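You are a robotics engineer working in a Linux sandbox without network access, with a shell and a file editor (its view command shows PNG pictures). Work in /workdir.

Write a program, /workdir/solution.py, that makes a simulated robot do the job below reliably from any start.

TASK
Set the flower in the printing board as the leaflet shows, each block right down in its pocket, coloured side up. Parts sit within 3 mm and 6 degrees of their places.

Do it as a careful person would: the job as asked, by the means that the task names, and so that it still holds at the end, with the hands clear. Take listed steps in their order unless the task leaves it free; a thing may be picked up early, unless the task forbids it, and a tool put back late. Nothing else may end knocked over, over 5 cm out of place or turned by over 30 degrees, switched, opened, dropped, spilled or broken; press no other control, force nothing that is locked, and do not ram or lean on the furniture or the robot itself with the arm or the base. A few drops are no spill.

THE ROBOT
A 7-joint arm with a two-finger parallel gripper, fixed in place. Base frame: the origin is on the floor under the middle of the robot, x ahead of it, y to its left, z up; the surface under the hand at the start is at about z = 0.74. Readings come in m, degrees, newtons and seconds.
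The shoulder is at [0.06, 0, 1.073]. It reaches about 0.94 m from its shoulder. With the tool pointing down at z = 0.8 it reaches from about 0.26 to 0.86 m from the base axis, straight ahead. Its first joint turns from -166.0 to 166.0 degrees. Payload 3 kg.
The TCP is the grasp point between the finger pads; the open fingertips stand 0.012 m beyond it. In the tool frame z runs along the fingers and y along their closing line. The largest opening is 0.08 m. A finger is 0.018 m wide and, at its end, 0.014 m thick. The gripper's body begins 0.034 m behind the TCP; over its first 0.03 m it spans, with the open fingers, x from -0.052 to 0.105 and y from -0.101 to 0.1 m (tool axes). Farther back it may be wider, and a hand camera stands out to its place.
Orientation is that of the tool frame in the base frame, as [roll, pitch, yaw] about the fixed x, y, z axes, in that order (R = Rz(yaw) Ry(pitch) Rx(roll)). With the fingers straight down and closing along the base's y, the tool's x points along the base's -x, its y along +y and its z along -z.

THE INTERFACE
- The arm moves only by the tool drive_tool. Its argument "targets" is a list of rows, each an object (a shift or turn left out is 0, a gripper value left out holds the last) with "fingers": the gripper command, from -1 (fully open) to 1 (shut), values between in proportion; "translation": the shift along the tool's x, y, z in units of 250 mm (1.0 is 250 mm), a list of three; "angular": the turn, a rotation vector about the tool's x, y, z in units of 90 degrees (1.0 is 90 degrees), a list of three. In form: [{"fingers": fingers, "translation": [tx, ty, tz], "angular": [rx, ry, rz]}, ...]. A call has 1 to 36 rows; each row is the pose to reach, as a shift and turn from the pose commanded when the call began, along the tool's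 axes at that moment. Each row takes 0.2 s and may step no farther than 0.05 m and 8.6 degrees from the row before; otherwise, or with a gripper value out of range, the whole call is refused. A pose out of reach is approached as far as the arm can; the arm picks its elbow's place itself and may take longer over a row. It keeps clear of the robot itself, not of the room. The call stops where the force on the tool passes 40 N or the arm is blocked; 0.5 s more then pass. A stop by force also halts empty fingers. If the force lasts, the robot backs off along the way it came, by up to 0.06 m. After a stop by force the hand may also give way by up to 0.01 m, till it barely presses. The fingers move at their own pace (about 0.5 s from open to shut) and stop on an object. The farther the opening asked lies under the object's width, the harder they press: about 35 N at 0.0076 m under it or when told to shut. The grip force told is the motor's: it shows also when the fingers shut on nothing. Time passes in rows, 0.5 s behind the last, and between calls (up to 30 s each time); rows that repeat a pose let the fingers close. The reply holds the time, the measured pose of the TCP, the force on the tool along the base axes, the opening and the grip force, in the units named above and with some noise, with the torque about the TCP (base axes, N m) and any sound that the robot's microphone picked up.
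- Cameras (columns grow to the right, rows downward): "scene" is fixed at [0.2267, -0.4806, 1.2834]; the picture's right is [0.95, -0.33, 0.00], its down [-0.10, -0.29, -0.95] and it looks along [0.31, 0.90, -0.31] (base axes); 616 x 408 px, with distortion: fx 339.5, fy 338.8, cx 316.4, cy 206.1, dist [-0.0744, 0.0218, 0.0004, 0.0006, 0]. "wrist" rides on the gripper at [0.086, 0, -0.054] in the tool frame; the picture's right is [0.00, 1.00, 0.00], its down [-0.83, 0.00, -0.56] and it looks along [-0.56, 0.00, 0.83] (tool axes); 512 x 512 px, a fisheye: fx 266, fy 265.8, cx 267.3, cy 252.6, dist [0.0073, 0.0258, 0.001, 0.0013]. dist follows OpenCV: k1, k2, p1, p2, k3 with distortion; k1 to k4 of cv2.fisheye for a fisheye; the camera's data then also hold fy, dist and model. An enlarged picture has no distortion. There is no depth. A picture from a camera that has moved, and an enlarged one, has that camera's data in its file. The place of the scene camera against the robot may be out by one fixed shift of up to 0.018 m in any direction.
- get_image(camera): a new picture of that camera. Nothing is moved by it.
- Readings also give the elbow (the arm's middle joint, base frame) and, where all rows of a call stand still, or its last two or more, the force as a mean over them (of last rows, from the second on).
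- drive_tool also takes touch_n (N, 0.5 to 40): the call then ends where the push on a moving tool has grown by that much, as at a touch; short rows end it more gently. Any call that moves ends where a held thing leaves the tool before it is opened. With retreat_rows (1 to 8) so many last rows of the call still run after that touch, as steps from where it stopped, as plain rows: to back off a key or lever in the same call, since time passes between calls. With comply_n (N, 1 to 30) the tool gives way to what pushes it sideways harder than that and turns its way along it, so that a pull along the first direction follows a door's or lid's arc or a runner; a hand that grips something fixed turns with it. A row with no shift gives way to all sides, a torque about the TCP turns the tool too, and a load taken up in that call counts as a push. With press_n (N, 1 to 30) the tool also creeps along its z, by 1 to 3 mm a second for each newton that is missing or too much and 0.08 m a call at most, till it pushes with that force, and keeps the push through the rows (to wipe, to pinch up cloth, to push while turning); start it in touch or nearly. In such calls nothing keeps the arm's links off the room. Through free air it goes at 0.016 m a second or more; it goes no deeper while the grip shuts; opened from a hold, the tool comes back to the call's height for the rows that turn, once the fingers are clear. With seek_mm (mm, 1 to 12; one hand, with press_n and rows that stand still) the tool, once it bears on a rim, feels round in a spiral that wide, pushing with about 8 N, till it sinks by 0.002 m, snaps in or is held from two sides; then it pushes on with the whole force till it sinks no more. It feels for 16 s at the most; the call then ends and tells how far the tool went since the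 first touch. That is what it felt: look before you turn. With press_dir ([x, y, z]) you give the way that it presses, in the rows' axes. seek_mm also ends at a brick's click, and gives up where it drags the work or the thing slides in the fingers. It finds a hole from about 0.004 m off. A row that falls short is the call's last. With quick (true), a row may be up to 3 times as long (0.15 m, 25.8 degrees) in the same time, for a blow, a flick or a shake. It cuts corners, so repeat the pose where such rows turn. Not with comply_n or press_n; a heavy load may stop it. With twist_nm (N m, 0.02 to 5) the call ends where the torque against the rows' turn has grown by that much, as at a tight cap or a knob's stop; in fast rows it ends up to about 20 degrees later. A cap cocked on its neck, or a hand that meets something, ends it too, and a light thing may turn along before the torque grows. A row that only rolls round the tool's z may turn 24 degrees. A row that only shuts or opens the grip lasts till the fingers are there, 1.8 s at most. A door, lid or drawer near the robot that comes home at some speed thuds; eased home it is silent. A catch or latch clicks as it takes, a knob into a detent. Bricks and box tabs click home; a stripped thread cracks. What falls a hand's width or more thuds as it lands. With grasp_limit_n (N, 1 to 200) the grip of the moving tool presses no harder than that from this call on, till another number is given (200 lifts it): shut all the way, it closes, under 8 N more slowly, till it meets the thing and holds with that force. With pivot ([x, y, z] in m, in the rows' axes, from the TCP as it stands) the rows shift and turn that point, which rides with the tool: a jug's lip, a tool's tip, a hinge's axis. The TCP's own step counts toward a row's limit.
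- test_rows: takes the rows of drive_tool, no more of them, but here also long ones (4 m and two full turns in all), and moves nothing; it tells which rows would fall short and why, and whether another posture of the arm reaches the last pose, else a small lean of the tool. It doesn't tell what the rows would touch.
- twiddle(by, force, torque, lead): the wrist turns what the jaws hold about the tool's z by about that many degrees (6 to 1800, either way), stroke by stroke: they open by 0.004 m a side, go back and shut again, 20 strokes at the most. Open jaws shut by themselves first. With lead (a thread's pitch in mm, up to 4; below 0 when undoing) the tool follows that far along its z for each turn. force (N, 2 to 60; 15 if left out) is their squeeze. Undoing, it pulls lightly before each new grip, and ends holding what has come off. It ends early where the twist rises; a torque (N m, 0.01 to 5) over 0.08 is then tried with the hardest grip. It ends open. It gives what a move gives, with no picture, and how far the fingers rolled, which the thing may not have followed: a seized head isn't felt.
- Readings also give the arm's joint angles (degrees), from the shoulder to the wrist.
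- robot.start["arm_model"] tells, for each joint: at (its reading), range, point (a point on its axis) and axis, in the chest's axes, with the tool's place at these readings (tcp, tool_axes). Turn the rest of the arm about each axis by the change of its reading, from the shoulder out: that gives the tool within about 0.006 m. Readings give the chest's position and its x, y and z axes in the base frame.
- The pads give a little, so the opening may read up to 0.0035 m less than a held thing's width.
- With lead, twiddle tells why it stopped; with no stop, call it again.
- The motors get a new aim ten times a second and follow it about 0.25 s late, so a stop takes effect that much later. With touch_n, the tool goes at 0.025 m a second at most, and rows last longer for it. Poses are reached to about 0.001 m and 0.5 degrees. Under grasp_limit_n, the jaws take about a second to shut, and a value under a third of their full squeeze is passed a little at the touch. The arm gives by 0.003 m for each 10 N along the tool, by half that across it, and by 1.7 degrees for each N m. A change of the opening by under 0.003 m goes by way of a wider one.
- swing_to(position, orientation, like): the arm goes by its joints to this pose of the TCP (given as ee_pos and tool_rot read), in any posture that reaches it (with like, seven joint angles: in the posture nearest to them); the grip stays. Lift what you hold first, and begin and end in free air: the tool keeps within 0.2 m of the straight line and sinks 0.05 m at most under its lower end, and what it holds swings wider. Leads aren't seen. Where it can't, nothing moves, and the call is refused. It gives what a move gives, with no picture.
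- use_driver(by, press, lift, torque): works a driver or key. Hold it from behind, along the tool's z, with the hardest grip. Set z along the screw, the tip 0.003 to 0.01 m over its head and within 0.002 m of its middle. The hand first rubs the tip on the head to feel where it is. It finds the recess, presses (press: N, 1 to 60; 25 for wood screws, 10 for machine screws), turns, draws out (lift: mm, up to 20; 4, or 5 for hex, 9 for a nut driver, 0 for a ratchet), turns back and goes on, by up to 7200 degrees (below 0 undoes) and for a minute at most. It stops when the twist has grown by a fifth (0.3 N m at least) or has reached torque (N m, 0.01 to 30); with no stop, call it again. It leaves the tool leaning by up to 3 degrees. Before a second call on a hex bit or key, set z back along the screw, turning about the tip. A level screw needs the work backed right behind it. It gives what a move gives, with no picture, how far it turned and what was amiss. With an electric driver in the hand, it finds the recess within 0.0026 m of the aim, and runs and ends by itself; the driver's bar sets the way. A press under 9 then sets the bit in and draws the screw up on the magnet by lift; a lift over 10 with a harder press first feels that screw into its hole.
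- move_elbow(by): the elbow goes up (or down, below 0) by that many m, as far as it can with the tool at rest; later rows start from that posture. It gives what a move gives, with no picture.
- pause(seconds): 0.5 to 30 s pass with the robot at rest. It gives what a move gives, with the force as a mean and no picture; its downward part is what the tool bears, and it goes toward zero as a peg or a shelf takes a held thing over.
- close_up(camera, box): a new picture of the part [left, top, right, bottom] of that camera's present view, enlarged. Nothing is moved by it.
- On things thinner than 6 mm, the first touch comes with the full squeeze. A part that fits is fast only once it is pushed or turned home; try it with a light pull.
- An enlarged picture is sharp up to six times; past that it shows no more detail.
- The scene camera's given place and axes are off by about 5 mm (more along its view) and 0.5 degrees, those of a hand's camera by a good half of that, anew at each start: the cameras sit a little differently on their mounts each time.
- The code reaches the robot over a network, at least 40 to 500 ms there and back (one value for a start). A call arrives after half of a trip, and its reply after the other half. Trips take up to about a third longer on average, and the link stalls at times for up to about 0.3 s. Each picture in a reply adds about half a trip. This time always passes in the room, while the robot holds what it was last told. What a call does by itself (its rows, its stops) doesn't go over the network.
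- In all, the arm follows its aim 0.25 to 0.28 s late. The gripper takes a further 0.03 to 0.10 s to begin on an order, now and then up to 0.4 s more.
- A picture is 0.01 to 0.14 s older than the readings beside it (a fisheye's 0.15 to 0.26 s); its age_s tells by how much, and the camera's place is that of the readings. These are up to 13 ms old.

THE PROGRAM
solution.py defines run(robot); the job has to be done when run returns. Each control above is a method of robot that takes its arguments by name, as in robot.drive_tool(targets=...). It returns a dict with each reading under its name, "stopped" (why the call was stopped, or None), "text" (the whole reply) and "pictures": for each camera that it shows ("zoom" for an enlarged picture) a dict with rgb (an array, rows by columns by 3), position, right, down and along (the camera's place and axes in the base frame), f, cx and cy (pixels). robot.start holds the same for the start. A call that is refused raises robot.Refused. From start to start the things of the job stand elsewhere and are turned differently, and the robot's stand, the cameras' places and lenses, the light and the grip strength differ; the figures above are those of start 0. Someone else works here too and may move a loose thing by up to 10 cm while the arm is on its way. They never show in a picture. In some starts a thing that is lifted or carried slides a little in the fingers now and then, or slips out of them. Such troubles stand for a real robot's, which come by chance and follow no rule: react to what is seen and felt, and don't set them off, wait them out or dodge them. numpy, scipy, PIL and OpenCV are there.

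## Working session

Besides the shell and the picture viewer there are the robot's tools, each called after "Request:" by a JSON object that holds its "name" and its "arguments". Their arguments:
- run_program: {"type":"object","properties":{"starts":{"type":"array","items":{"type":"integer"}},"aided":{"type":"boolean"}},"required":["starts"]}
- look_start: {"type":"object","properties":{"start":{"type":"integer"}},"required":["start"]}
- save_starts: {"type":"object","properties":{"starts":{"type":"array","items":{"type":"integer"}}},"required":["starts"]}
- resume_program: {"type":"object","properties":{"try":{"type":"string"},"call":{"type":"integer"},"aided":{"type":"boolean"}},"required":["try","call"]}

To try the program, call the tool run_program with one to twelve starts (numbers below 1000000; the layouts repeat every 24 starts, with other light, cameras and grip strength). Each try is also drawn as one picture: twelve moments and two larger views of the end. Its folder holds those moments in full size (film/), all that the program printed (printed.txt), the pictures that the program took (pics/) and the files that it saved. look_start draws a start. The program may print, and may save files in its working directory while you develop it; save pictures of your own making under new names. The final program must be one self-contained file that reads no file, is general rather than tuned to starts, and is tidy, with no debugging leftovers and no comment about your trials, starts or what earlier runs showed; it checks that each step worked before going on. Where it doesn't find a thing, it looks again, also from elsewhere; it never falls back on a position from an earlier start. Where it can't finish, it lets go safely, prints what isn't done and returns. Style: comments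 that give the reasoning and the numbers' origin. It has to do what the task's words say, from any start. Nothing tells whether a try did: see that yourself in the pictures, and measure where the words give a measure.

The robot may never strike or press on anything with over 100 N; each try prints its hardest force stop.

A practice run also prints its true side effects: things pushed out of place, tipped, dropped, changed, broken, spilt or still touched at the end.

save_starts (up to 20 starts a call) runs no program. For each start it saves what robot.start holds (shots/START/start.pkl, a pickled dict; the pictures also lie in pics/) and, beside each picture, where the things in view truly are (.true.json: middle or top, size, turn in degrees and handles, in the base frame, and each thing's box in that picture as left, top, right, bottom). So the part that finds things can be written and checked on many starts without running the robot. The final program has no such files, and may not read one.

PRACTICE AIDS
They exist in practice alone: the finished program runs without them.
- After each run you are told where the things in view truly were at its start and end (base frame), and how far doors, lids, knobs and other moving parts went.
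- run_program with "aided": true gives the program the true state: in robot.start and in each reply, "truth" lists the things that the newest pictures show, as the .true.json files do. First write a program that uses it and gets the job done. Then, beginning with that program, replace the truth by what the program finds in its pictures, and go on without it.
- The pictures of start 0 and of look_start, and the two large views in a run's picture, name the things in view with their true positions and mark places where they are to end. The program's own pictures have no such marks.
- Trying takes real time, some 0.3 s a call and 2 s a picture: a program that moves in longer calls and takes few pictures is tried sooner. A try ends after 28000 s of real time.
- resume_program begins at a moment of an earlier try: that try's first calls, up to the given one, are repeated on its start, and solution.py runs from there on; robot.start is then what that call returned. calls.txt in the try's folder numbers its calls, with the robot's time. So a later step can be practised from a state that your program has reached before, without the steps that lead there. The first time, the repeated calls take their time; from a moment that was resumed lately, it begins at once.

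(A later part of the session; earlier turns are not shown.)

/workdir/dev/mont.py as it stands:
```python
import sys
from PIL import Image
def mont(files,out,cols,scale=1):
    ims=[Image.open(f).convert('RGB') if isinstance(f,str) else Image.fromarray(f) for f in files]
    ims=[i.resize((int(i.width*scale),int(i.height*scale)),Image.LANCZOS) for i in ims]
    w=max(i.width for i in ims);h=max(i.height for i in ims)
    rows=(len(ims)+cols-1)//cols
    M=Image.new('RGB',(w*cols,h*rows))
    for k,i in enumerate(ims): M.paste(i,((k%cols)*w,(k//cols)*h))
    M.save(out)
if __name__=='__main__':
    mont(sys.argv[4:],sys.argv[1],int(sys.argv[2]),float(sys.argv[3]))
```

```bash
cd /workdir; cat src/40_board.py src/50_blocks.py
```

```text
# ---------------------------------------------------------------------- the board and leaflet

def search_board(view):
    """Match the board's pattern on the picture as seen from above: (correlation, pose)."""
    cell, half = 3 * MM, 58                              # 58 cells span half its diagonal

    def detail(image):                                   # so that the pockets count most
        return cv2.GaussianBlur(image, (0, 0), 1.2) - cv2.GaussianBlur(image, (0, 0), 6)

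    xs, ys = np.arange(-0.3, 1.1, cell), np.arange(-1.1, 1.1, cell)      # all within reach
    plan = view.sample(at_height(np.dstack(np.meshgrid(xs, ys)), TABLE_Z + BOARD_THICKNESS))
    warmth = detail(np.maximum(plan[..., 0] - plan[..., 2], 0))
    warmth[::2] += 0.5                                   # a blank area has no defined correlation

    def match(yaw):
        pattern = np.zeros((2 * half + 1, 2 * half + 1), np.float32)
        outlines = [(BOARD_CORNERS, 1)] + [(carried(pose, shape.rim), 0) for shape, pose in RIMS]
        for outline, value in outlines:
            cells = carried(turn(z=yaw), outline - BOARD_MIDDLE)[:, :2] / cell + half
            cv2.fillPoly(pattern, [np.int32(np.round(cells))], value)
        scores = cv2.matchTemplate(warmth, detail(pattern), cv2.TM_CCOEFF_NORMED)
        _, score, _, (column, row) = cv2.minMaxLoc(scores)
        middle = shift(xs[column + half], ys[row + half], TABLE_Z + BOARD_THICKNESS)
        return score, yaw, middle @ turn(z=yaw) @ shift(*-BOARD_MIDDLE)

    _, rough, _ = max(match(yaw) for yaw in range(0, 360, 6))
    score, _, pose = max(match(yaw) for yaw in range(rough - 4, rough + 5))
    return score, pose


def calibrate(views, board):
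    """Fit the board's pose and the hand camera's mounting error to the pockets' rims.

    Views from several headings tell a shifted camera from a shifted board; leaning ones do the
    same for the height.  Gives the board, the mount and the share of the rims that agree.
    """
    rims = np.vstack([carried(pose, shape.rim) for shape, pose in RIMS])
    tangents = np.vstack([shape.tangents @ pose[:3, :3].T for shape, pose in RIMS])

    def darker_inside(inner, outer):
        return np.clip(4 * (outer.sum(2) / (inner.sum(2) + 10) - 1), 0, 1)

    def poses(x):                                        # x is in mm and degrees
        return board @ shift(*MM * x[:3]) @ turn(z=x[3]), shift(*MM * x[4:7]) @ turn(*x[7:])

    def misses(x):
        moved, mount = poses(x)
        return np.concatenate([(carried(inv(view.given @ mount) @ moved, points) * planes).sum(1)
                               for view, points, planes in seen]) / MM

    x = np.zeros(10)
    spread = np.array([30, 30, 5, 10, 3, 3, 3, 0.3, 0.3, 0.3])           # the errors to expect
    for reach in (8 * MM, 4 * MM, 2 * MM, 1 * MM):
        moved, mount = poses(x)
        along = tangents @ moved[:3, :3].T
        seen = []
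        for view in views:
            view.mount = mount
            found, planes = find_edges(view, carried(moved, rims), along,
                                       np.cross(along, (0, 0, 1)), reach, darker_inside)
            seen.append((view, rims[found], planes @ view.pose[:3, :3]))
        x = least_squares(lambda x: np.r_[misses(x), 0.2 * x / spread], x, loss="soft_l1",
                          f_scale=0.1 * reach / MM).x
    return (*poses(x), (abs(misses(x)) < 0.4).sum() / (len(rims) * len(views)))


def search_leaflet(view, board):
    """Match the leaflet's brown drawings on white, behind the board: (correlation, pose)."""
    places = lattice(np.arange(-0.205, 0.21, 0.01), np.arange(0.005, 0.27, 0.01))
    outlines = np.float32(LEAFLET_DRAWINGS)
    depth = [max(cv2.pointPolygonTest(o, tuple(p), True) for o in outlines) for p in places]
    pattern = np.clip(depth, -4 * MM, 4 * MM)
    pattern = unit(pattern - pattern.mean())
    warmth = np.clip((view.rgb[..., 0] - view.rgb[..., 2]) / (view.rgb[..., 0] + 12), 0, 0.25)
    points = on_card(places)

    def pose(x, y, yaw):
        return board @ shift(x, y, -BOARD_THICKNESS) @ turn(z=yaw)

    best, steps, span = np.array([0.2, 0.0, 0.0]), np.array([0.016, 0.02, 4.0]), range(-7, 8)
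    for blur in (4, 2, 1, 1, 1):                         # from coarse to fine
        tries = best + steps * lattice(span, span, span)
        seen = view.sample(carried(np.array([pose(*t) for t in tries]), points),
                           cv2.GaussianBlur(warmth, (0, 0), blur))
        scores = unit(seen - seen.mean(1, keepdims=True)) @ pattern
        best, steps, span = tries[scores.argmax()], steps / 2, range(-3, 4)
    return scores.max(), pose(*best)


def read_petals(view, leaflet):
    """The six petals' kinds in the drawing "from above", or None if it isn't clear."""
    masks = view.colour_masks()
    angles = np.radians(PETAL_ANGLES)
    petals = DRAWN_FLOWER + DRAWN_PETAL_RADIUS * np.c_[-np.sin(angles), np.cos(angles)]
    patches = carried(leaflet, on_card(petals[:, None] + MM * lattice(range(-6, 7), range(-6, 7))))
    yellow, orange = (view.sample(patches, np.float32(masks[colour])).mean(1)
                      for colour in ("yellow", "orange"))
    if abs(yellow - orange).min() < 0.1 or (yellow > orange).sum() != YELLOW.count:
        return None
    return [YELLOW if more else ORANGE for more in yellow > orange]


# -------------------------------------------------------------------------------- the blocks

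class Block:
    def __init__(self, kind, pose):
        self.kind, self.pose = kind, pose

    @property
    def points(self):
        return carried(self.pose, self.kind.shape.hull)


def cap_mask(view, shape, pose):
    """Where a block's colour should show; seen from below, its foot hides a part."""
    mask = view.paint(carried(pose, np.vstack(shape.cap)))
    if carried(inv(pose), view.eye)[2] < CAP_EDGES[-1][1]:
        mask &= ~view.paint(carried(pose, np.vstack(shape.foot)))
    return mask


def cap_border(shape, eye):
    """The border of the colour as seen from eye, in the block's frame: points, tangents and
    outward directions.  An edge is on it where just one of its coloured faces is in sight."""
    up = np.array([0.0, 0.0, 1.0])
    faces = (up, shape.normals + 0.8 * up, shape.normals)                # top, bevel, wall
    visible = [((eye - ring) * face).sum(1) > 0 for ring, face in zip(shape.cap, faces)]
    chosen = np.concatenate([visible[0] != visible[1], visible[1] != visible[2], visible[2]])
    lower = np.sign(eye[2] - CAP_EDGES[-1][1]) * shape.normals - up
    return (np.vstack(shape.cap)[chosen], np.vstack([shape.tangents] * 3)[chosen],
            np.vstack([faces[1], faces[1], lower])[chosen])


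LYING, FREE = [0, 1, 5], [0, 1, 2, 3, 4, 5]              # which of a pose's six numbers may change


def fit_block(views, kind, pose, free, reaches=(4, 2, 1, 0.6)):
    """Draw a block's model onto the border of its colour, searching less far (mm) each round.
    Gives the pose and the share of the border that then lies on an edge."""
    def tint(colours):
        return (colours + 4) / (colours + 4).sum(-1, keepdims=True)

    def leaving(own):
        def weigh(inner, outer):
            off_inner, off_outer = (norm(tint(c) - own, axis=2) for c in (inner, outer))
            return np.clip((off_outer - off_inner) / 0.06, 0, 1) / (1 + (off_inner / 0.05) ** 4)
        return weigh

    tints = []
    for view in views:
        paint = cap_mask(view, kind.shape, pose) & view.colour_masks()[kind.colour]
        if paint.sum() < 20:
            return pose, 0.0
        tints.append(np.median(tint(view.rgb[paint]), 0))
    if kind.shape is DISC:                               # its turn doesn't show
        free = [axis for axis in free if axis != 5]
    for reach in reaches:
        slopes, misses, total = [], [], 0
        for view, own in zip(views, tints):
            eye, axes = carried(inv(pose), view.eye), pose[:3, :3]
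            points, tangents, outward = cap_border(kind.shape, eye)
            if len(points) < 10:
                continue
            found, planes = find_edges(view, carried(pose, points), tangents @ axes.T,
                                       outward @ axes.T, reach * MM, leaving(own))
            planes, total = planes @ axes, total + len(points)
            slopes.append(np.c_[planes, np.radians(np.cross(points[found], planes)) / MM][:, free])
            misses.append(((points[found] - eye) * planes).sum(1) / MM)
        if sum(map(len, misses)) < 20:
            return pose, 0.0
        slopes, misses, change = np.vstack(slopes), np.concatenate(misses), np.zeros(6)
        for scale in reach * np.array([1, 0.5, 0.25, 0.15, 0.15]):       # outliers count ever less
            weighted = slopes.T / (1 + ((misses + slopes @ change[free]) / scale) ** 2)
            change[free] = -np.linalg.solve(weighted @ slopes + 0.01 * reach ** 2 * np.eye(len(free)),
                                            weighted @ misses)
        pose = pose @ shift(*MM * change[:3]) @ turn(*change[3:])
    return pose, (abs(misses + slopes @ change[free]) < 0.6 * reaches[-1]).sum() / total


def patches(view, mask, z):
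    """The mask's patches that are as large as a block's cap or a good part of it (their area is
    3 to 25 square cm): (patch, its middle if it is at height z)."""
    mask = cv2.morphologyEx(np.uint8(mask), cv2.MORPH_CLOSE, np.ones((3, 3)))
    mask = cv2.morphologyEx(mask, cv2.MORPH_OPEN, np.ones((3, 3)))
    for contour in cv2.findContours(mask, cv2.RETR_EXTERNAL, cv2.CHAIN_APPROX_NONE)[0]:
        patch = cv2.drawContours(np.zeros_like(mask), [contour], 0, 1, -1).astype(bool)
        moments = cv2.moments(np.float32(view.on_level(contour, z)[:, :2] / MM))
        if patch.sum() > 40 and 300 < moments["m00"] < 6000 and mask[patch].mean() > 0.6:
            yield patch, at_height(MM * np.array([moments["m10"], moments["m01"]]) / moments["m00"], z)


def upright_block(view, colour, patch, middle):
    """The upright block that explains a patch of colour with its top at middle, or None."""
    def overlap(kind, pose):
        mask = cap_mask(view, kind.shape, pose)
        return (mask & patch).sum() / (mask | patch).sum()

    # The patch holds the cap's near wall too, so its middle lies half way down the cap.
    sight = middle - view.eye
    place = shift(*(middle + sight * CAP_EDGES[-1][1] / 2 / sight[2])[:2], middle[2])
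    tries = [(kind, place @ turn(z=yaw)) for kind in KINDS if kind.colour == colour
             for yaw in range(0, 360 // len(kind.shape.fitting_turns), 12)]
    kind, rough = max(tries, key=lambda t: overlap(*t))
    if overlap(kind, rough) < 0.45:
        return None
    pose, agreed = max((fit_block([view], kind, rough @ turn(z=yaw), LYING, (5, 3, 2, 1.2))
                        for yaw in (0, 180)), key=lambda fit: fit[1])
    return Block(kind, pose) if agreed > 0.7 and overlap(kind, pose) > 0.6 else None
```

```bash
cd /workdir; cat src/60_arm.py src/70_plan.py
```

```text
# ----------------------------------------------------------------------------------- the arm

DOWN = turn(y=180)           # fingers down, the hand camera looking along x
WIDEST = 0.08
FINGERTIP = 12 * MM          # beyond the TCP
# Points of the tool's frame, after its given sizes: one finger's end, from its pad outward; and
# the body with the camera.
FINGER = MM * lattice(np.linspace(-9, 9, 5), np.linspace(0, 14, 4), (12, 0))
HAND = MM * np.vstack([lattice((-35, 0, 35), np.linspace(-101, 101, 13), (-34, -100)),
                       lattice((-52, 50, 70, 90, 108), (-24, -8, 8, 24), (-34, -70))])


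def heading_of(tool):
    return np.degrees(np.arctan2(-tool[..., 0, 1], tool[..., 1, 1]))


def wrapped(angle):
    """An angle of the hand against the arm, in the turn that is centred on the last joint's range."""
    return (angle + 135) % 360 - 135


class Arm:
    """Drives the tool to poses of the base frame and tells which poses suit the arm."""

    def __init__(self, robot):
        self.robot, self.reading = robot, robot.start
        self.aim = self.pose                             # the commanded pose, which rows start from
        model = robot.start["arm_model"]
        shoulder, elbow, wrist = (np.array(model["point"][joint]) for joint in (0, 3, 4))
        self.shoulder = shoulder + robot.start["chest position"]
        self.upper, self.fore = norm(elbow - shoulder), norm(wrist - elbow)
        self.crank = np.arccos(unit(wrist - elbow) @ model["axis"][4])
        self.hand = (model["tcp"] - wrist) @ model["axis"][6]
        self.offset = norm(np.cross(model["tcp"] - wrist, model["axis"][6]))

    @property
    def pose(self):
        pose = shift(*self.reading["ee_pos"])
        pose[:3, :3] = Rotation.from_euler("xyz", self.reading["tool_rot"], degrees=True).as_matrix()
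        return pose

    @property
    def gap(self):
        return self.reading["finger_gap"]

    def strain(self, tools):
        """For a stack of tool poses: 0 where the arm is at ease, growing toward its full stretch
        and the wrist's stops, infinite beyond.  The elbow is taken to be up."""
        axis = tools[:, :3, 2]
        neck = wrist = tools[:, :3, 3] - self.hand * axis - self.shoulder
        out = unit(neck * (1, 1, 0))
        for _ in range(4):                               # the wrist's offset follows the forearm
            span = np.minimum(norm(wrist, axis=1), self.upper + self.fore - 1e-4)
            slope = (np.arccos((self.fore ** 2 + span ** 2 - self.upper ** 2) / (2 * self.fore * span))
                     - np.arcsin(unit(wrist)[:, 2]) + self.crank)[:, None]
            forearm = out * np.cos(slope) - (0, 0, 1) * np.sin(slope)
            side = forearm + 0.15 * out                  # the elbow gives way where the two line up
            side = unit(side - axis * (side * axis).sum(1, keepdims=True))
            side *= np.sign((side * out).sum(1, keepdims=True))
            wrist = neck - self.offset * side
        spare = self.upper + self.fore - norm(wrist, axis=1)
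        x, y = np.einsum("nik,ni->kn", tools[:, :3, :2], side)
        to_stop = 164 - abs(wrapped(np.degrees(np.arctan2(-y, -x))) - 45)
        cost = (np.maximum(0.04 - spare, 0) / 0.02) ** 2 + (np.maximum(25 - to_stop, 0) / 15) ** 2
        return np.where((spare > 0.008) & (to_stop > 0), cost, np.inf)

    def way(self, start, goal):
        """Rows' poses along a straight line, eased in and out.  The hand turns the way round
        that doesn't cross the last joint's stop."""
        headings, leans = [], []
        for tool in (start, goal):
            x, y = tool[:2, 3] - self.shoulder[:2]
            bearing = np.degrees(np.arctan2(y, x))
            headings.append(bearing + wrapped(heading_of(tool) - bearing))
            leans.append(rotation_vector(turn(z=-headings[-1]) @ tool @ DOWN))
        swing, lean, travel = headings[1] - headings[0], leans[1] - leans[0], (goal - start)[:3, 3]
        # A row may be 0.05 m and 8.6 degrees long; the first and last are half steps.
        count = int(max(norm(travel) / 0.04, np.hypot(swing, norm(lean)) / 7.2)) + 1
        parts = np.r_[(np.arange(count) + 0.5) / count, 1]
        return [shift(*start[:3, 3] + part * travel) @ turn(z=headings[0] + part * swing)
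                @ turn(*leans[0] + part * lean) @ DOWN for part in parts]

    def drive(self, poses, gap=None, **options):
        """Run through poses, one a row.  Tells whether it got to the end."""
        for first in range(0, len(poses), 36):
            part = poses[first:first + 36]
            rows = [{"translation": (step[:3, 3] / 0.25).tolist(),
                     "angular": (rotation_vector(step) / 90).tolist()}
                    for step in inv(self.aim) @ part]
            if gap is not None:
                rows[0]["fingers"] = float(np.clip(1 - 2 * gap / WIDEST, -1, 1))
            self.reading = self.robot.drive_tool(targets=rows, **options)
            if self.reading["stopped"] and "as was asked" not in self.reading["stopped"]: print("   STOP", self.reading["clock"], self.reading["stopped"], self.reading["ee_pos"], self.reading["joint angles"])  #DBG
            if self.reading["stopped"]:                  # the command has moved to the tool
                self.aim = self.pose
                return False
            self.aim = part[-1]
        return True

    def move(self, goal, gap=None):
        return self.drive(self.way(self.aim, goal), gap)

    def feel(self, goal, touch_n, step=5 * MM):
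        """Go straight toward goal till something is touched.  Tells whether the way was free."""
        angle = norm(rotation_vector(inv(self.aim) @ goal))
        count = int(max(apart(self.aim, goal) / step, angle / 4)) + 1
        return self.drive([between(self.aim, goal, (row + 1) / count) for row in range(count)],
                          touch_n=touch_n)

    def set_gap(self, gap):
        self.drive([self.aim] * 2, gap)

    def settle(self):
        """Pictures are up to 0.26 s older than their readings, so let the arm come to rest.
        After a stop the commanded pose is only known to the 1 mm by which the tool misses it;
        readings at rest average that error away."""
        self.reading = self.robot.pause(seconds=0.7)
        self.aim = between(self.aim, self.pose, 0.25)


# ---------------------------------------------------------------------------------- planning

HOVER = 0.05                 # over a grip: the block is in mid picture, and lifted it clears the rest
RELEASE = 6 * MM             # the fingers open by this much to let go among set blocks
DETOUR = 6                   # a second grip is worth a lean of 30 degrees, in the plans' costs

Pocket = namedtuple("Pocket", "kind pose")               # the pose of a block that sits in it
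# The tool in the block's frame as it takes hold, and once the pads have squared the block up.
Grip = namedtuple("Grip", "taking holding width gap cost")
Plan = namedtuple("Plan", "cost block grip pocket target")               # no pocket: set it aside


def grips(shape, yaws, pitches, rolls=(0,)):
    """Ways to take a block across its widest part.  The fingertips go 12 mm down its sides, as
    15 mm stand out of a pocket.  A yaw of 0 or 180 is square to it; a pitch, about the closing
    line, gains reach at no loss of hold; a roll is the last resort."""
    outline = shape.ring(0, 0)
    widest = shift(outline[outline[:, 1] > outline[:, 1].max() - 0.3 * MM, 0].mean())
    found = []
    for yaw in yaws:
        frame = widest @ turn(z=yaw)
        x, y, _ = carried(inv(frame), outline).T
        y = y[abs(x) < 10 * MM]                          # what lies between the 18 mm wide pads
        skew = 0 if shape is DISC else abs((yaw + 90) % 180 - 90)
        for pitch, roll in itertools.product(pitches, rolls):
            contact = frame @ shift(0, (y.max() + y.min()) / 2, (abs(pitch) / 12 - 6) * MM)
            taking, holding = (contact @ turn(y=-pitch) @ turn(x=r) @ DOWN @ shift(z=-6 * MM)
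                               for r in (roll, 0))
            cost = (pitch / 12) ** 2 + (roll / 4) ** 2 + min(skew / 15, 3) ** 2
            for room, tightness in ((8 * MM, 0), (5 * MM, 0.3), (2.5 * MM, 1.5)):
                gap = np.ptp(y) + 2 * room + abs(roll) * 0.2 * MM
                if gap <= WIDEST:
                    found.append(Grip(taking, holding, np.ptp(y), gap, cost + tightness))
    return found


class Obstacles:
    """A map of heights: the table, the board, blocks, and the leaflet with a margin of 12 mm."""
    CELL, HALF = 2 * MM, 700

    def __init__(self, board, leaflet, blocks):
        table = board[2, 3] - BOARD_THICKNESS
        self.heights = np.full((2 * self.HALF, 2 * self.HALF), table, np.float32)
        bodies = [carried(board, BOARD_CORNERS)] + [block.points for block in blocks]
        width, height = LEAFLET_SIZE
        for x, _, z in on_card(lattice([0], np.arange(0, height + 0.01, 0.005))):
            slab = lattice((x - 12 * MM, 0.25), np.array([-1, 1]) * (width / 2 + 12 * MM), [z])
            bodies.append(carried(leaflet, slab))
        for body in sorted(bodies, key=lambda points: points[:, 2].max()):
            cv2.fillConvexPoly(self.heights, cv2.convexHull(self.cells(body)), float(body[:, 2].max()))

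    def cells(self, points):
        return np.int32(np.clip(np.round(points[..., :2] / self.CELL) + self.HALF, 0, 2 * self.HALF - 1))

    def room(self, points):
        """How far each set of points keeps above everything."""
        cells = self.cells(points)
        return (points[..., 2] - self.heights[cells[..., 1], cells[..., 0]]).min(-1)

    def allow(self, tools, gaps):
        """Which of these tool poses are free, with the fingers so far open."""
        finger = FINGER + np.multiply.outer(np.broadcast_to(gaps, len(tools)), [(0, 0.5, 0)])
        fingers = np.concatenate([finger, finger * (1, -1, 1)], 1)
        return (self.room(carried(tools, fingers)) > MM) & (self.room(carried(tools, HAND)) > 5 * MM)


def effort(arm, obstacles, tools, gaps):
    tools = np.array(tools)
    return np.where(obstacles.allow(tools, gaps), arm.strain(tools), np.inf)


def taking_costs(arm, obstacles, pose, choices):
    return (effort(arm, obstacles, [pose @ grip.taking for grip in choices],
                   [grip.gap for grip in choices]) + [grip.cost for grip in choices])


def direct_plan(arm, obstacles, block, pockets):
    """The easiest way to take a block straight to one of these pockets."""
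    shape = block.kind.shape
    choices = grips(shape, sorted({0, 180, *shape.fitting_turns}), range(-15, 26, 5))
    taking = block.pose @ [grip.taking for grip in choices]
    # Small costs for travel and turning make the choice stay put as the hand comes near.
    costs = (taking_costs(arm, obstacles, block.pose, choices)
             + 2 * norm(taking[:, :2, 3] - arm.aim[:2, 3], axis=1)
             + 0.15 * norm(taking[:, :3, :3] - arm.aim[:3, :3], axis=(1, 2)))
    best = Plan(np.inf, block, None, None, None)
    for pocket, angle in itertools.product(pockets, shape.fitting_turns):
        target = pocket.pose @ turn(z=angle)
        setting = target @ [grip.holding for grip in choices]
        total = (costs + effort(arm, obstacles, setting, [grip.width + RELEASE for grip in choices])
                 + 0.1 * norm(taking[:, :3, :3] - setting[:, :3, :3], axis=(1, 2)))
        if total.min() < best.cost:
            best = Plan(total.min(), block, choices[total.argmin()], pocket, target)
    return best


def aside_plan(arm, obstacles, block, pockets, spots):
    """The easiest way to move a block to one of these spots, turned to suit the next grip."""
    choices = grips(block.kind.shape, range(0, 360, 15), range(-20, 41, 5), range(-15, 16, 5))
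    costs = taking_costs(arm, obstacles, block.pose, choices)
    targets = [spot @ turn(z=yaw) for spot in spots for yaw in range(0, 360, 30)]
    onward = [min(direct_plan(arm, obstacles, Block(block.kind, target), pockets).cost, 20)
              + 0.1 * norm(target - block.pose) for target in targets]
    for index in np.argsort(costs)[:30]:
        grip = choices[index]
        total = effort(arm, obstacles, targets @ grip.holding, grip.gap) + onward
        if np.isfinite(costs[index] + total.min()):
            return Plan(costs[index] + DETOUR, block, grip, None, targets[total.argmin()])
    return Plan(np.inf, block, None, None, None)
```

```bash
cd /workdir; cat src/80_job.py src/90_run.py; cat dev/vis.py
```

```text
# ----------------------------------------------------------------------------------- the job

class Job:
    def __init__(self, robot):
        self.robot, self.arm = robot, Arm(robot)
        self.mount, self.cast = np.eye(4), None          # of the hand camera
        self.wide = View(robot.start["pictures"]["wrist"])
        self.camera = inv(self.arm.pose) @ self.wide.given
        self.board = self.leaflet = None
        self.pockets = []
        self.filled = []                                 # the pockets that are seen to be
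        self.loose = []                                  # all other blocks, as last seen

    @property
    def table(self):
        return self.board[2, 3] - BOARD_THICKNESS

    def empty_pockets(self, kind):
        return [pocket for pocket in self.pockets
                if pocket.kind is kind and not any(pocket is other for other in self.filled)]

    def obstacles(self, without=None):
        blocks = [Block(*pocket) for pocket in self.filled] + self.loose
        return Obstacles(self.board, self.leaflet, [block for block in blocks if block is not without])

    # Moving about

    def travel(self, goal, gap=None):
        """Go to a pose over the table: straight, or else by way of places that are higher and
        farther from the leaflet, where the arm is also less stretched."""
        arm, obstacles = self.arm, self.obstacles()
        routes = []
        for back, up in ((0, 0), (0.07, 0), (0.14, 0), (0.07, 0.03), (0.14, 0.06)):
            aside = shift(*-back * self.board[:2, 0], up)
            stops = [arm.aim, aside @ arm.aim, aside @ goal, goal] if back else [arm.aim, goal]
            route = [pose for leg in zip(stops, stops[1:]) for pose in arm.way(*leg)]
            tools = np.array(route)
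            routes.append(((~obstacles.allow(tools, max(arm.gap, gap or 0))).sum(),
                           np.isinf(arm.strain(tools)).sum(), len(routes), route))
            if routes[-1][:2] == (0, 0):
                break
        if len(routes) > 1: print("   routes", [r[:3] for r in routes])  #DBG
        return arm.drive(min(routes)[-1], gap)

    def rise(self):
        """Straight up, till a held block clears one that stands on the board."""
        lack = self.table + BLOCK_HEIGHT + HOVER - self.arm.aim[2, 3]
        return lack < 2 * MM or self.arm.move(shift(z=lack) @ self.arm.aim)

    def outlook(self, x, y, z, heading, lean):
        """A tool pose over the board's frame, drawn toward the robot till it is in easy reach."""
        tool = self.board @ shift(x, y, z) @ turn(z=heading) @ turn(y=-lean) @ DOWN
        inward = unit(self.arm.shoulder[:2] - tool[:2, 3])
        steps = np.arange(0, 0.2, 0.01)
        tools = np.array([shift(*inward * step) @ tool for step in steps])
        return tools[np.argmin(self.arm.strain(tools) + 10 * steps)]

    # Looking

    def picture(self):
        self.arm.settle()
        return View(self.robot.get_image(camera="wrist")["pictures"]["wrist"], self.mount, self.cast)

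    def close_up(self, points, margin=0.1):
        """An enlarged picture of the hand camera that holds these points."""
        self.wide.given, self.wide.mount = self.arm.pose @ self.camera, self.mount
        pixels = self.wide.pixels(points)
        half = min((0.5 + margin) * np.ptp(pixels, axis=0).max(), 0.38 * self.wide.size.min())
        middle = np.clip((pixels.min(0) + pixels.max(0)) / 2, half, self.wide.size - 1 - half)
        box = [int(side) for side in (*middle - half, *middle + half)]
        return View(self.robot.close_up(camera="wrist", box=box)["pictures"]["zoom"],
                    self.mount, self.cast)

    def board_guesses(self):
        """Where the board may be: by the first pictures, then by new ones from along the table."""
        found = [search_board(View(picture)) for picture in self.robot.start["pictures"].values()]
        for bearing in (0, 35, 70, 0, -35, -70, None):
            yield from (pose for score, pose in sorted(found, key=lambda f: -f[0]) if score > 0.35)
            if bearing is not None:
                self.arm.move(turn(z=bearing) @ shift(0.5, 0, TABLE_Z + 0.28) @ DOWN)
                found = [search_board(self.picture()), search_board(self.scene_view())]

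    def scene_view(self):
        return View(self.robot.get_image(camera="scene")["pictures"]["scene"])

    def find_board(self):
        """Confirm a guess from above, higher than the leaflet's top."""
        for guess in self.board_guesses():
            x, y = carried(guess, BOARD_MIDDLE)[:2] - self.arm.shoulder[:2]
            self.arm.move(shift(*self.arm.shoulder[:2]) @ turn(z=np.degrees(np.arctan2(y, x)))
                          @ shift(np.clip(np.hypot(x, y) - 0.04, 0.4, 0.68), 0, TABLE_Z + 0.29)
                          @ turn(y=-8) @ DOWN, WIDEST)
            view = self.picture()
            score, self.board = search_board(view)
            print("board", round(score, 2), self.board[:3, 3], yaw_of(self.board))  #DBG
            if score > 0.5:
                self.cast = view.cast
                return view
        raise GiveUp("the board wasn't found")

    def find_leaflet(self, view):
        score, pose = search_leaflet(view, self.board)
        print("leaflet", round(score, 2), (inv(self.board) @ pose)[:2, 3], yaw_of(inv(self.board) @ pose))  #DBG
        if score > 0.65:
            self.leaflet = pose
        return score > 0.65

    def read_leaflet(self, view):
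        """The kinds of the six petals, from the leaflet's drawing of the finished board."""
        for sideways in (0.0, 0.08, -0.08, 0.0):
            if self.find_leaflet(view) or self.find_leaflet(self.scene_view()):
                flower = carried(self.leaflet, on_card(DRAWN_FLOWER + lattice(*[(-0.05, 0.05)] * 2)))
                sideways += carried(inv(self.board), flower.mean(0))[1]
            self.arm.move(self.outlook(-0.06, sideways, 0.2, 0, 18))
            view = self.picture()
            if self.find_leaflet(view):
                flower = carried(self.leaflet, on_card(DRAWN_FLOWER + lattice(*[(-0.05, 0.05)] * 2)))
                petals = read_petals(self.close_up(flower), self.leaflet)
                if petals:
                    return petals
        raise GiveUp("the leaflet couldn't be read")

    def measure_board(self):
        """Calibrate on the board from three headings and several leans.  The hand stands so that
        all pockets are in the picture and none behind a finger."""
        views = []
        for higher in (0.0, 0.03):
            for x, y, z, heading, lean in ((-0.13, 0, 0.17, 0, 18), (-0.05, -0.01, 0.15, -90, 0),
                                           (0.06, 0, 0.16, 0, -18), (-0.05, 0.01, 0.15, 90, 0)):
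                self.travel(self.outlook(x, y, z + higher, heading, lean))
                self.arm.settle()
                views.append(self.close_up(carried(self.board, BOARD_CORNERS), margin=-0.05))
            board, mount, agreed = calibrate(views, self.board)
            print("calibrated", board[:3, 3] / MM, yaw_of(board), mount[:3, 3] / MM, rotation_vector(mount), agreed)  #DBG
            if agreed > 0.6:
                self.board, self.mount = board, mount
                return
        raise GiveUp("the pockets couldn't be measured")

    def look(self):
        """Bring the loose blocks up to date with a new picture.  Gives those seen in it."""
        view = self.picture()
        masks = view.colour_masks()
        for pocket in self.filled:
            known = np.uint8(cap_mask(view, pocket.kind.shape, pocket.pose))
            masks[pocket.kind.colour] &= ~cv2.dilate(known, np.ones((5, 5))).astype(bool)
        seen = []
        for colour, mask in masks.items():
            for base in (self.table, self.board[2, 3]):
                for patch, middle in patches(view, mask, base + BLOCK_HEIGHT):
                    if self.worth_a_look(view, middle) and self.over_board(middle) == (base > self.table):
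                        block = upright_block(view, colour, patch, middle)
                        seen += [block] if block else []

        def gone(block):
            top = carried(block.pose, 0.6 * block.kind.shape.cap[0])
            return (self.worth_a_look(view, top[0]) and self.in_sight(view, top)
                    and view.sample(top[None], np.float32(masks[block.kind.colour])).mean() < 0.4)

        for b in self.loose:  #DBG
            if gone(b): print("   gone", b.kind.name, b.pose[:3, 3])  #DBG
        self.loose = seen + [old for old in self.loose if not gone(old)
                             and all(apart(old.pose, new.pose) > 0.015 for new in seen)]
        return seen

    def over_board(self, point):
        place = carried(inv(self.board), point)[:2]
        return bool((place > BOARD_CORNERS[0, :2]).all() and (place < BOARD_CORNERS[2, :2]).all())

    def worth_a_look(self, view, point):
        """Not seen at a grazing angle (under 25 degrees), and not a drawing on the leaflet."""
        x, y, _ = carried(inv(self.leaflet), point)
        return unit(view.eye - point)[2] > 0.42 and (x < 0 or abs(y) > LEAFLET_SIZE[0] / 2)

    def in_sight(self, view, points):
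        """In the picture, and in front of the fingertips."""
        to_tool = self.camera @ inv(view.given)
        eye, sight = carried(to_tool, view.eye), (points - view.eye) @ to_tool[:3, :3].T
        passing = eye[0] + sight[:, 0] * (FINGERTIP - eye[2]) / np.maximum(sight[:, 2], 1e-6)
        return view.shows(points, border=10).all() and passing.min() > 12 * MM

    def missing(self, kind):
        return len(self.empty_pockets(kind)) - sum(block.kind is kind for block in self.loose)

    def survey(self):
        """Look over the table on both sides of the board and in front of it."""
        for x, y, heading in ((-0.06, 0.25, 90), (-0.08, 0.42, 90), (-0.16, 0.1, 0),
                              (-0.16, -0.1, 0), (-0.06, -0.25, -90), (-0.08, -0.42, -90)):
            self.travel(self.outlook(x, y, 0.15, heading, -8), WIDEST)
            self.look()
        for b in self.loose: print("   seen", b.kind.name, b.pose[:3, 3] / MM, round(yaw_of(b.pose), 1))  #DBG

    # Handling

    def spots(self, without):
        """The three roomiest places on the table beside the board, at a middling reach."""
        places = lattice(np.arange(-0.2, 0.01, 0.02), np.r_[-0.36:-0.17:0.02, 0.18:0.37:0.02])
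        places = carried(self.board, at_height(places, BLOCK_HEIGHT - BOARD_THICKNESS))
        room = np.full(len(places), 0.085)               # for the stalk, with fingers around it
        for block in self.loose:
            if block is not without:
                room = np.minimum(room, norm(places[:, None] - block.points, axis=2).min(1))
        reach = norm(places[:, :2] - self.arm.shoulder[:2], axis=1)
        merit = 5 * room - abs(reach - 0.62) - 0.3 * norm(places - without.pose[:3, 3], axis=1)
        return [shift(*places[index]) for index in np.argsort(-merit)[:3]]

    def plan(self, kind):
        """What to do next for this step of the leaflet.  A block on the board goes first, as it
        may lie over a pocket."""
        blocks = ([block for block in self.loose if self.over_board(block.pose[:3, 3])]
                  or [block for block in self.loose if block.kind is kind])
        plans = [direct_plan(self.arm, self.obstacles(block), block, self.empty_pockets(kind))
                 for block in blocks if block.kind is kind]
        if all(plan.cost > DETOUR for plan in plans):
            plans += [aside_plan(self.arm, self.obstacles(block), block,
                                 self.empty_pockets(block.kind), self.spots(block)) for block in blocks]
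        return min((plan for plan in plans if np.isfinite(plan.cost)),
                   key=lambda plan: plan.cost, default=None)

    def approach(self, kind):
        """Come over a block and see it there, since it may have been moved.  Gives the plan."""
        seen = []
        for _ in range(6):
            plan = self.plan(kind)
            if plan is None:
                break
            hover = shift(z=HOVER) @ plan.block.pose @ plan.grip.taking
            print("   plan", plan.block.kind.name, round(plan.cost, 2), "direct" if plan.pocket else "ASIDE", plan.block.pose[:3, 3] / MM, round(yaw_of(plan.block.pose), 1), "grip", np.round(Rotation.from_matrix((plan.grip.taking @ DOWN)[:3, :3]).as_euler("ZYX", degrees=True)), round(plan.grip.gap - plan.grip.width, 3))  #DBG
            if plan.block in seen and apart(hover, self.arm.aim) < 0.03:
                if self.travel(hover, plan.grip.gap):
                    return plan
            self.travel(hover, plan.grip.gap)
            seen = self.look()
            if plan.block in self.loose:                 # neither seen again nor seen to be gone
                print("   not confirmed")  #DBG
                self.loose.remove(plan.block)
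        return None

    def take(self, plan):
        """Grip and lift.  Tells whether the block is in the fingers."""
        arm, tool = self.arm, plan.block.pose @ plan.grip.taking
        if arm.feel(tool, touch_n=5):
            arm.set_gap(0)
            print("   gripped", arm.gap, plan.grip.width, (arm.pose - tool)[:3, 3] / MM)  #DBG
            # The pads give by up to 3.5 mm; a block that is only set aside may be held any way.
            if self.holding() and (not plan.pocket or abs(arm.gap + MM - plan.grip.width) < 3 * MM):
                self.loose.remove(plan.block)
                arm.move(shift(z=HOVER) @ arm.aim)
                return self.holding()
            arm.set_gap(plan.grip.gap)
        arm.move(shift(z=HOVER) @ tool)
        return False

    def holding(self):
        return self.arm.gap > 6 * MM and self.arm.reading["grip_force"] > 3

    def held_pose(self, kind, expected):
        """Measure the block in the tool's frame; None if it isn't near the expected pose."""
        self.arm.settle()
        tool = self.arm.pose
        view = self.close_up(carried(tool @ expected, kind.shape.hull), margin=0.15)
        pose, agreed = fit_block([view], kind, tool @ expected, FREE)
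        d = inv(expected) @ inv(tool) @ pose; print("   held", d[:3, 3] / MM, rotation_vector(d), round(agreed, 2))  #DBG
        return inv(tool) @ pose if agreed > 0.6 else None

    def insert(self, plan):
        """Feel the held block down to its pocket's floor.  Tells whether it is in the pocket."""
        arm, held = self.arm, inv(plan.grip.holding)

        def tool_for(height):                            # of the block's foot over the rim
            return shift(z=POCKET_DEPTH + height) @ plan.target @ inv(held)

        def miss():
            return (arm.pose @ held - plan.target)[:3, 3] - (0, 0, POCKET_DEPTH)

        arm.feel(tool_for(8 * MM), touch_n=3)
        for _ in range(4):
            held = self.held_pose(plan.block.kind, held) if self.holding() else None
            if held is None:
                return False
            arm.feel(tool_for(2 * MM), touch_n=3, step=2 * MM)
            print("   above", miss() / MM)  #DBG
            arm.feel(tool_for(-POCKET_DEPTH - 2 * MM), touch_n=3, step=0.8 * MM)
            print("   down", miss() / MM, arm.reading["contact_force"])  #DBG
            if miss()[2] < -2 * MM:
                if miss()[2] > MM - POCKET_DEPTH:
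                    arm.feel(tool_for(-POCKET_DEPTH - 2 * MM), touch_n=8, step=0.8 * MM)
                    print("   down2", miss() / MM, arm.reading["contact_force"])  #DBG
                return True
            arm.move(tool_for(4 * MM))
        return False

    def let_go(self, gap):
        self.arm.set_gap(gap)
        self.arm.move(shift(z=HOVER) @ self.arm.aim)

    def sits(self, pocket, view):
        """Whether the picture shows the right block level and right down in this pocket."""
        pose, agreed = fit_block([view], pocket.kind, pocket.pose, FREE)
        d = inv(pocket.pose) @ pose; print("   sits", d[:3, 3] / MM, rotation_vector(d), round(agreed, 2))  #DBG
        return agreed > 0.6 and apart(pose, pocket.pose) < 2.5 * MM and tilt_of(pose) < 4

    def set_down(self, plan):
        tool = plan.target @ plan.grip.holding
        self.arm.feel(shift(z=8 * MM) @ tool, touch_n=3)
        self.arm.feel(shift(z=-8 * MM) @ tool, touch_n=3, step=1.5 * MM)
        self.let_go(min(self.arm.gap + 2 * RELEASE, WIDEST))

    def step(self, kind):
        plan = self.approach(kind)
        if plan is None:
            self.survey()
            return
        if not self.take(plan):
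            return
        over = plan.target @ plan.grip.holding
        over[2, 3] += self.table + BLOCK_HEIGHT + HOVER - plan.target[2, 3]
        if not self.travel(over) or not self.holding():
            print("   LOST", self.arm.reading["text"])  #DBG
            self.let_go(WIDEST)
            self.look()
            return
        if not plan.pocket:
            self.set_down(plan)
            self.look()
            return
        self.insert(plan)
        self.let_go(plan.grip.width + RELEASE)
        self.arm.settle()
        if self.sits(plan.pocket, self.close_up(Block(*plan.pocket).points)):
            self.filled.append(plan.pocket)
        else:
            self.look()

    def work(self):
        petals = self.read_leaflet(self.find_board())
        print("petals", [k.colour for k in petals])  #DBG
        self.measure_board()
        seat = shift(z=BLOCK_HEIGHT - POCKET_DEPTH)
        self.pockets = [Pocket(kind, self.board @ pose @ seat)
                        for kind, (_, pose) in zip([CENTRE, *petals, STALK, LEAVES, LEAVES], RIMS)]
        import pickle; pickle.dump((self.board, self.mount, self.cast, self.leaflet, self.camera), open("cal.pkl", "wb"))  #DBG
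        self.survey()
        for kind in KINDS:
            for _ in range(4 + 3 * kind.count):
                if self.empty_pockets(kind):
                    print("==", kind.name, self.arm.reading["clock"])  #DBG
                    self.step(kind)
        self.travel(self.outlook(-0.05, 0, 0.2, 0, 0))
        print("filled", len(self.filled))  #DBG


def run(robot):
    np.set_printoptions(precision=2, suppress=True, linewidth=200)  #DBG
    job = Job(robot)
    try:
        job.work()
    except GiveUp as trouble:
        print("Not done:", trouble)
    print(" " * 1700)  #DBG
import glob,sys,pickle,json,time
for f in sorted(glob.glob('/workdir/src/[1-8]*.py')): exec(compile(open(f).read(),f,'exec'))
from geo import load
from mont import mont
np.set_printoptions(precision=2,suppress=True,linewidth=200)
```

```bash
cd /workdir; ls runs/005_start5; ls runs/005_start5/film; wc -l runs/005_start5/printed.txt; grep -v "seen\|routes" runs/005_start5/printed.txt | cut -c1-170 | head -120
```

```text
cal.pkl
calls.txt
film
film.png
pics
printed.txt
solution.py
00_0s.png
01_49s.png
02_86s.png
03_143s.png
04_235s.png
05_370s.png
06_513s.png
07_710s.png
08_877s.png
09_1085s.png
10_1271s.png
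11_1563s.png
371 runs/005_start5/printed.txt
board 0.61 [ 0.77 -0.05  0.76] 0.0
leaflet 0.91 [ 0.16 -0.02] 3.5000000000000004
leaflet 0.73 [ 0.16 -0.02] 6.5
petals ['yellow', 'orange', 'yellow', 'orange', 'yellow', 'orange']
calibrated [774.72 -50.2  759.3 ] -0.02924097215349093 [-0.35 -1.81  5.6 ] [-0.16  0.18 -0.16] 0.98625
== flower centre 58.5
   plan flower centre 1.39 direct [504.75 171.79 762.3 ] 0.0 grip [-60.  -0.  -0.] 0.016
   plan flower centre 0.0 direct [505.06 172.24 762.3 ] 0.0 grip [-60.  -0.  -0.] 0.016
   gripped 0.0363 0.037899878690408256 [ 0.34 -0.34  0.5 ]
   held [-0.17  1.09  0.32] [-0.54  0.28  0.  ] 0.85
   above [ 0.91 -0.11  2.63]
   down [ 0.11  0.09 -7.27] [0.3, 0.0, 0.4]
   sits [-3.45  4.55  3.8 ] [-6.5  -7.78  0.49] 0.81
== flower centre 89.4
   plan flower centre 0.02 direct [770.42 -42.93 782.3 ] 0.0 grip [-60.  -0.  -0.] 0.016
   not confirmed
== flower centre 124.9
== flower centre 159.1
== flower centre 191.3
== flower centre 223.6
== flower centre 257.4
== yellow petal 290.9
   plan yellow petal 0.7 direct [ 538.14 -232.68  762.3 ] -61.8 grip [ 0. -0.  0.] 0.016
   plan yellow petal 0.08 direct [ 538.83 -232.99  762.3 ] -61.6 grip [ 0. -0.  0.] 0.016
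   gripped 0.0266 0.02785108889651321 [-0.31 -0.3  -0.5 ]
   STOP 305.6 stopped in row 8: the held thing left the tool; the commanded pose is now the measured one [0.7191, -0.0165, 0.8113] [9.7, 40.4, -12.1, 100.8, 12.1, 40.3, 2
   LOST clock: 305.6
ee_pos: [0.7191, -0.0165, 0.8113]
tool_rot: [-179.8, -0.3, 149.9]
contact_force: [-0.3, 1.0, 0.9]
moment: [0.03, -0.03, -0.01]
finger_gap: 0.0002
grip_force: 32.0
joint angles: [9.7, 40.4, -12.1, 100.8, 12.1, 40.3, 21.3]
elbow: [0.3255, 0.0298, 1.2631]
joints allow a turn about the tool's z of: [120.0, -270.0]
chest position: [-0.0001, -0.0001, 1.0728]
chest axes: [[1.0, 0.0, 0.0], [0.0, 1.0, 0.0], [0.0, 0.0, 1.0]]
stopped in row 8: the held thing left the tool; the commanded pose is now the measured one
== yellow petal 309.8
   plan yellow petal 0.39 direct [731.96 107.15 762.3 ] 145.0 grip [180.  -0.   0.] 0.016
   plan yellow petal 0.14 direct [732.25 107.29 762.3 ] 145.9 grip [180.  -0.   0.] 0.016
   gripped 0.027 0.02785108889651321 [ 0.12 -0.5  -0.3 ]
   held [ 1.9  -0.55  1.6 ] [ 0.39  0.27 -1.54] 0.84
   above [-0.46 -0.3   1.52]
   down [0.04 0.1  1.02] [0.0, 0.9, -0.7]
   held [-0.22  0.15 -0.55] [ 0.04  0.32 -0.19] 0.91
   above [-0.12  0.27  1.73]
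   down [-0.02  0.57 -0.37] [0.0, 0.9, -0.5]
   held [-0.04 -0.38  0.68] [-0.23 -0.11 -0.11] 0.91
   above [-0.22 -0.57  2.48]
   down [-0.02 -0.87  1.68] [-0.1, 0.2, -0.2]
   held [-0.32 -0.05 -0.56] [-0.46  0.31 -0.25] 0.89
   above [0.25 0.51 2.21]
   down [ 0.45  0.71 -2.19] [-0.1, 0.1, -0.7]
   down2 [ 0.44  0.51 -7.38] [-0.6, 3.0, 4.9]
   sits [-6.81 -0.52 -2.52] [-1.03 -6.51 -0.26] 0.88
== yellow petal 358.4
   plan yellow petal 1.11 direct [ 812.09 -228.68  762.3 ] 29.1 grip [ 0. -5.  0.] 0.016
   plan yellow petal 0.46 direct [ 811.67 -229.11  762.3 ] 26.3 grip [ 0. -5.  0.] 0.016
   gripped 0.0269 0.02785108889651321 [ 0.84 -0.54 -0.9 ]
   held [-1.18  0.63  1.1 ] [-0.83 -0.12  1.04] 0.95
   above [0.54 0.19 1.54]
   down [ 0.24  0.19 -0.76] [0.0, -0.1, 0.8]
   held [ 0.48 -0.09  0.25] [-0.12 -0.07 -0.02] 0.92
   above [-0.78  0.27  1.74]
   down [-0.22  0.9  -7.18] [0.1, 0.3, 0.0]
   sits [-1.22  0.73  1.63] [-0.34  0.59 -0.41] 0.98
== yellow petal 393.5
== yellow petal 423.4
   plan yellow petal 0.72 direct [ 763.58 -108.01  782.3 ] 89.2 grip [180.  -0.   0.] 0.016
   not confirmed
== yellow petal 460.2
   plan yellow petal 0.72 direct [ 763.67 -107.75  782.3 ] 90.1 grip [180.  -0.   0.] 0.016
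   not confirmed
== yellow petal 497.1
== yellow petal 529.4
== yellow petal 561.2
== yellow petal 593.2
== yellow petal 624.9
   plan yellow petal 0.72 direct [ 763.98 -107.9   782.3 ] 90.0 grip [180.  -0.   0.] 0.016
   not confirmed
== yellow petal 661.7
   plan yellow petal 0.72 direct [ 763.94 -107.9   782.3 ] 89.6 grip [180.  -0.   0.] 0.016
   not confirmed
== yellow petal 698.3
   plan yellow petal 0.72 direct [ 763.89 -108.27  782.3 ] 90.2 grip [180.  -0.   0.] 0.016
   not confirmed
== orange petal 735.0
   plan yellow petal 6.0 ASIDE [ 763.8  -108.29  782.3 ] 89.3 grip [180.  -0.   0.] 0.016
   not confirmed
   plan orange petal 0.71 direct [ 630.79 -216.12  762.3 ] -14.9 grip [ 0. -0.  0.] 0.016
   plan orange petal 0.11 direct [ 631.93 -215.79  762.3 ] -15.4 grip [ 0. -0.  0.] 0.016
   gripped 0.0269 0.02785108889651321 [ 0.03 -0.22  0.5 ]
   held [-1.02 -0.04  0.01] [0.28 0.39 0.08] 0.95
   above [ 0.83 -0.54  2.74]
   down [ 0.13  0.16 -7.56] [0.5, -0.1, 0.3]
   sits [-0.72  0.26  1.68] [0.3  0.73 0.82] 1.0
== orange petal 768.1
   plan orange petal 0.58 direct [649.47 102.66 762.3 ] -156.7 grip [180.  -0.   0.] 0.016
   plan orange petal 0.16 direct [650.33 103.36 762.3 ] -156.2 grip [180.  -0.   0.] 0.016
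   gripped 0.0267 0.02785108889651321 [ 0.86 -0.22 -0.2 ]
   held [ 2.46 -0.21  1.6 ] [ 0.23  0.01 -1.06] 0.87
   above [ 0.14 -1.15  1.78]
   down [ 0.84 -0.95 -4.82] [0.0, -0.6, -0.1]
   down2 [ 0.04 -0.75 -6.7 ] [0.2, -2.9, 5.0]
   sits [-5.39 -1.38 -1.23] [ 3.52 -6.01 -1.34] 0.94
== orange petal 798.8
   plan orange petal 0.93 direct [771.08 242.89 762.3 ] 168.1 grip [0. 5. 0.] 0.016
   plan orange petal 0.22 direct [770.45 244.19 762.3 ] 166.2 grip [0. 5. 0.] 0.016
   gripped 0.0264 0.02785108889651321 [-0.77 -0.25 -0.4 ]
   held [-1.4   0.09  1.52] [ 0.64  0.06 -0.35] 0.88
   above [0.18 0.17 2.81]
   down [0.27 0.06 0.11] [0.0, 0.3, 0.5]
   held [-0.42 -0.13  0.11] [ 0.17 -0.   -0.07] 0.87
   above [-0.86  0.02  1.67]
   down [ 0.23 -0.58 -0.14] [1.3, -2.1, 1.0]
   held [0.12 0.13 0.13] [-0.06  0.02 -0.1 ] 0.88
   above [0.43 0.42 3.14]
   down [0.23 0.42 0.94] [1.1, -1.5, 0.3]
```

```bash
cd /workdir; cat dev/geo.py | head -60; cat dev/mont.py; nproc; free -g
```

```text
import numpy as np, cv2, json, pickle
from PIL import Image
def load(path):
    p=json.load(open(path+'.json')); p={k:(np.array(v) if isinstance(v,list) else v) for k,v in p.items()}
    p['rgb']=np.array(Image.open(path+'.png').convert('RGB')); return p
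def project(p,P):
    R=np.array([p['right'],p['down'],p['along']]); u,_,vt=np.linalg.svd(R); R=u@vt
    q=(P-p['position'])@R.T
    x,y,z=q[...,0],q[...,1],q[...,2]
    m=p.get('model'); d=p.get('dist')
    if m=='fisheye':
        r=np.hypot(x,y)+1e-12; t=np.arctan2(r,z); td=t*(1+d[0]*t**2+d[1]*t**4+d[2]*t**6+d[3]*t**8); a,b=x/r*td,y/r*td
    else:
        z=np.maximum(z,1e-6); a,b=x/z,y/z
        if m=='radial':
            r2=a*a+b*b; k=1+d[0]*r2+d[1]*r2**2+d[4]*r2**3
            a,b=a*k+2*d[2]*a*b+d[3]*(r2+2*a*a), b*k+d[2]*(r2+2*b*b)+2*d[3]*a*b
    return np.stack([p['f']*a+p['cx'],p.get('fy',p['f'])*b+p['cy']],-1)
def rect(p,c,yaw,z,half,res):
    n=np.arange(-half[0],half[0],res); m=np.arange(half[1],-half[1],-res)
    X,Y=np.meshgrid(n,m); cs,sn=np.cos(yaw),np.sin(yaw)
    P=np.stack([c[0]+cs*X-sn*Y,c[1]+sn*X+cs*Y,0*X+z],-1)
    uv=project(p,P).astype(np.float32)
    return cv2.remap(p['rgb'],uv[...,0],uv[...,1],cv2.INTER_CUBIC)
import sys
from PIL import Image
def mont(files,out,cols,scale=1):
    ims=[Image.open(f).convert('RGB') if isinstance(f,str) else Image.fromarray(f) for f in files]
    ims=[i.resize((int(i.width*scale),int(i.height*scale)),Image.LANCZOS) for i in ims]
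    w=max(i.width for i in ims);h=max(i.height for i in ims)
    rows=(len(ims)+cols-1)//cols
    M=Image.new('RGB',(w*cols,h*rows))
    for k,i in enumerate(ims): M.paste(i,((k%cols)*w,(k//cols)*h))
    M.save(out)
if __name__=='__main__':
    mont(sys.argv[4:],sys.argv[1],int(sys.argv[2]),float(sys.argv[3]))
2
               total        used        free      shared  buff/cache   available
Mem:               3           0           3           0           0           3
Swap:              0           0           0
```

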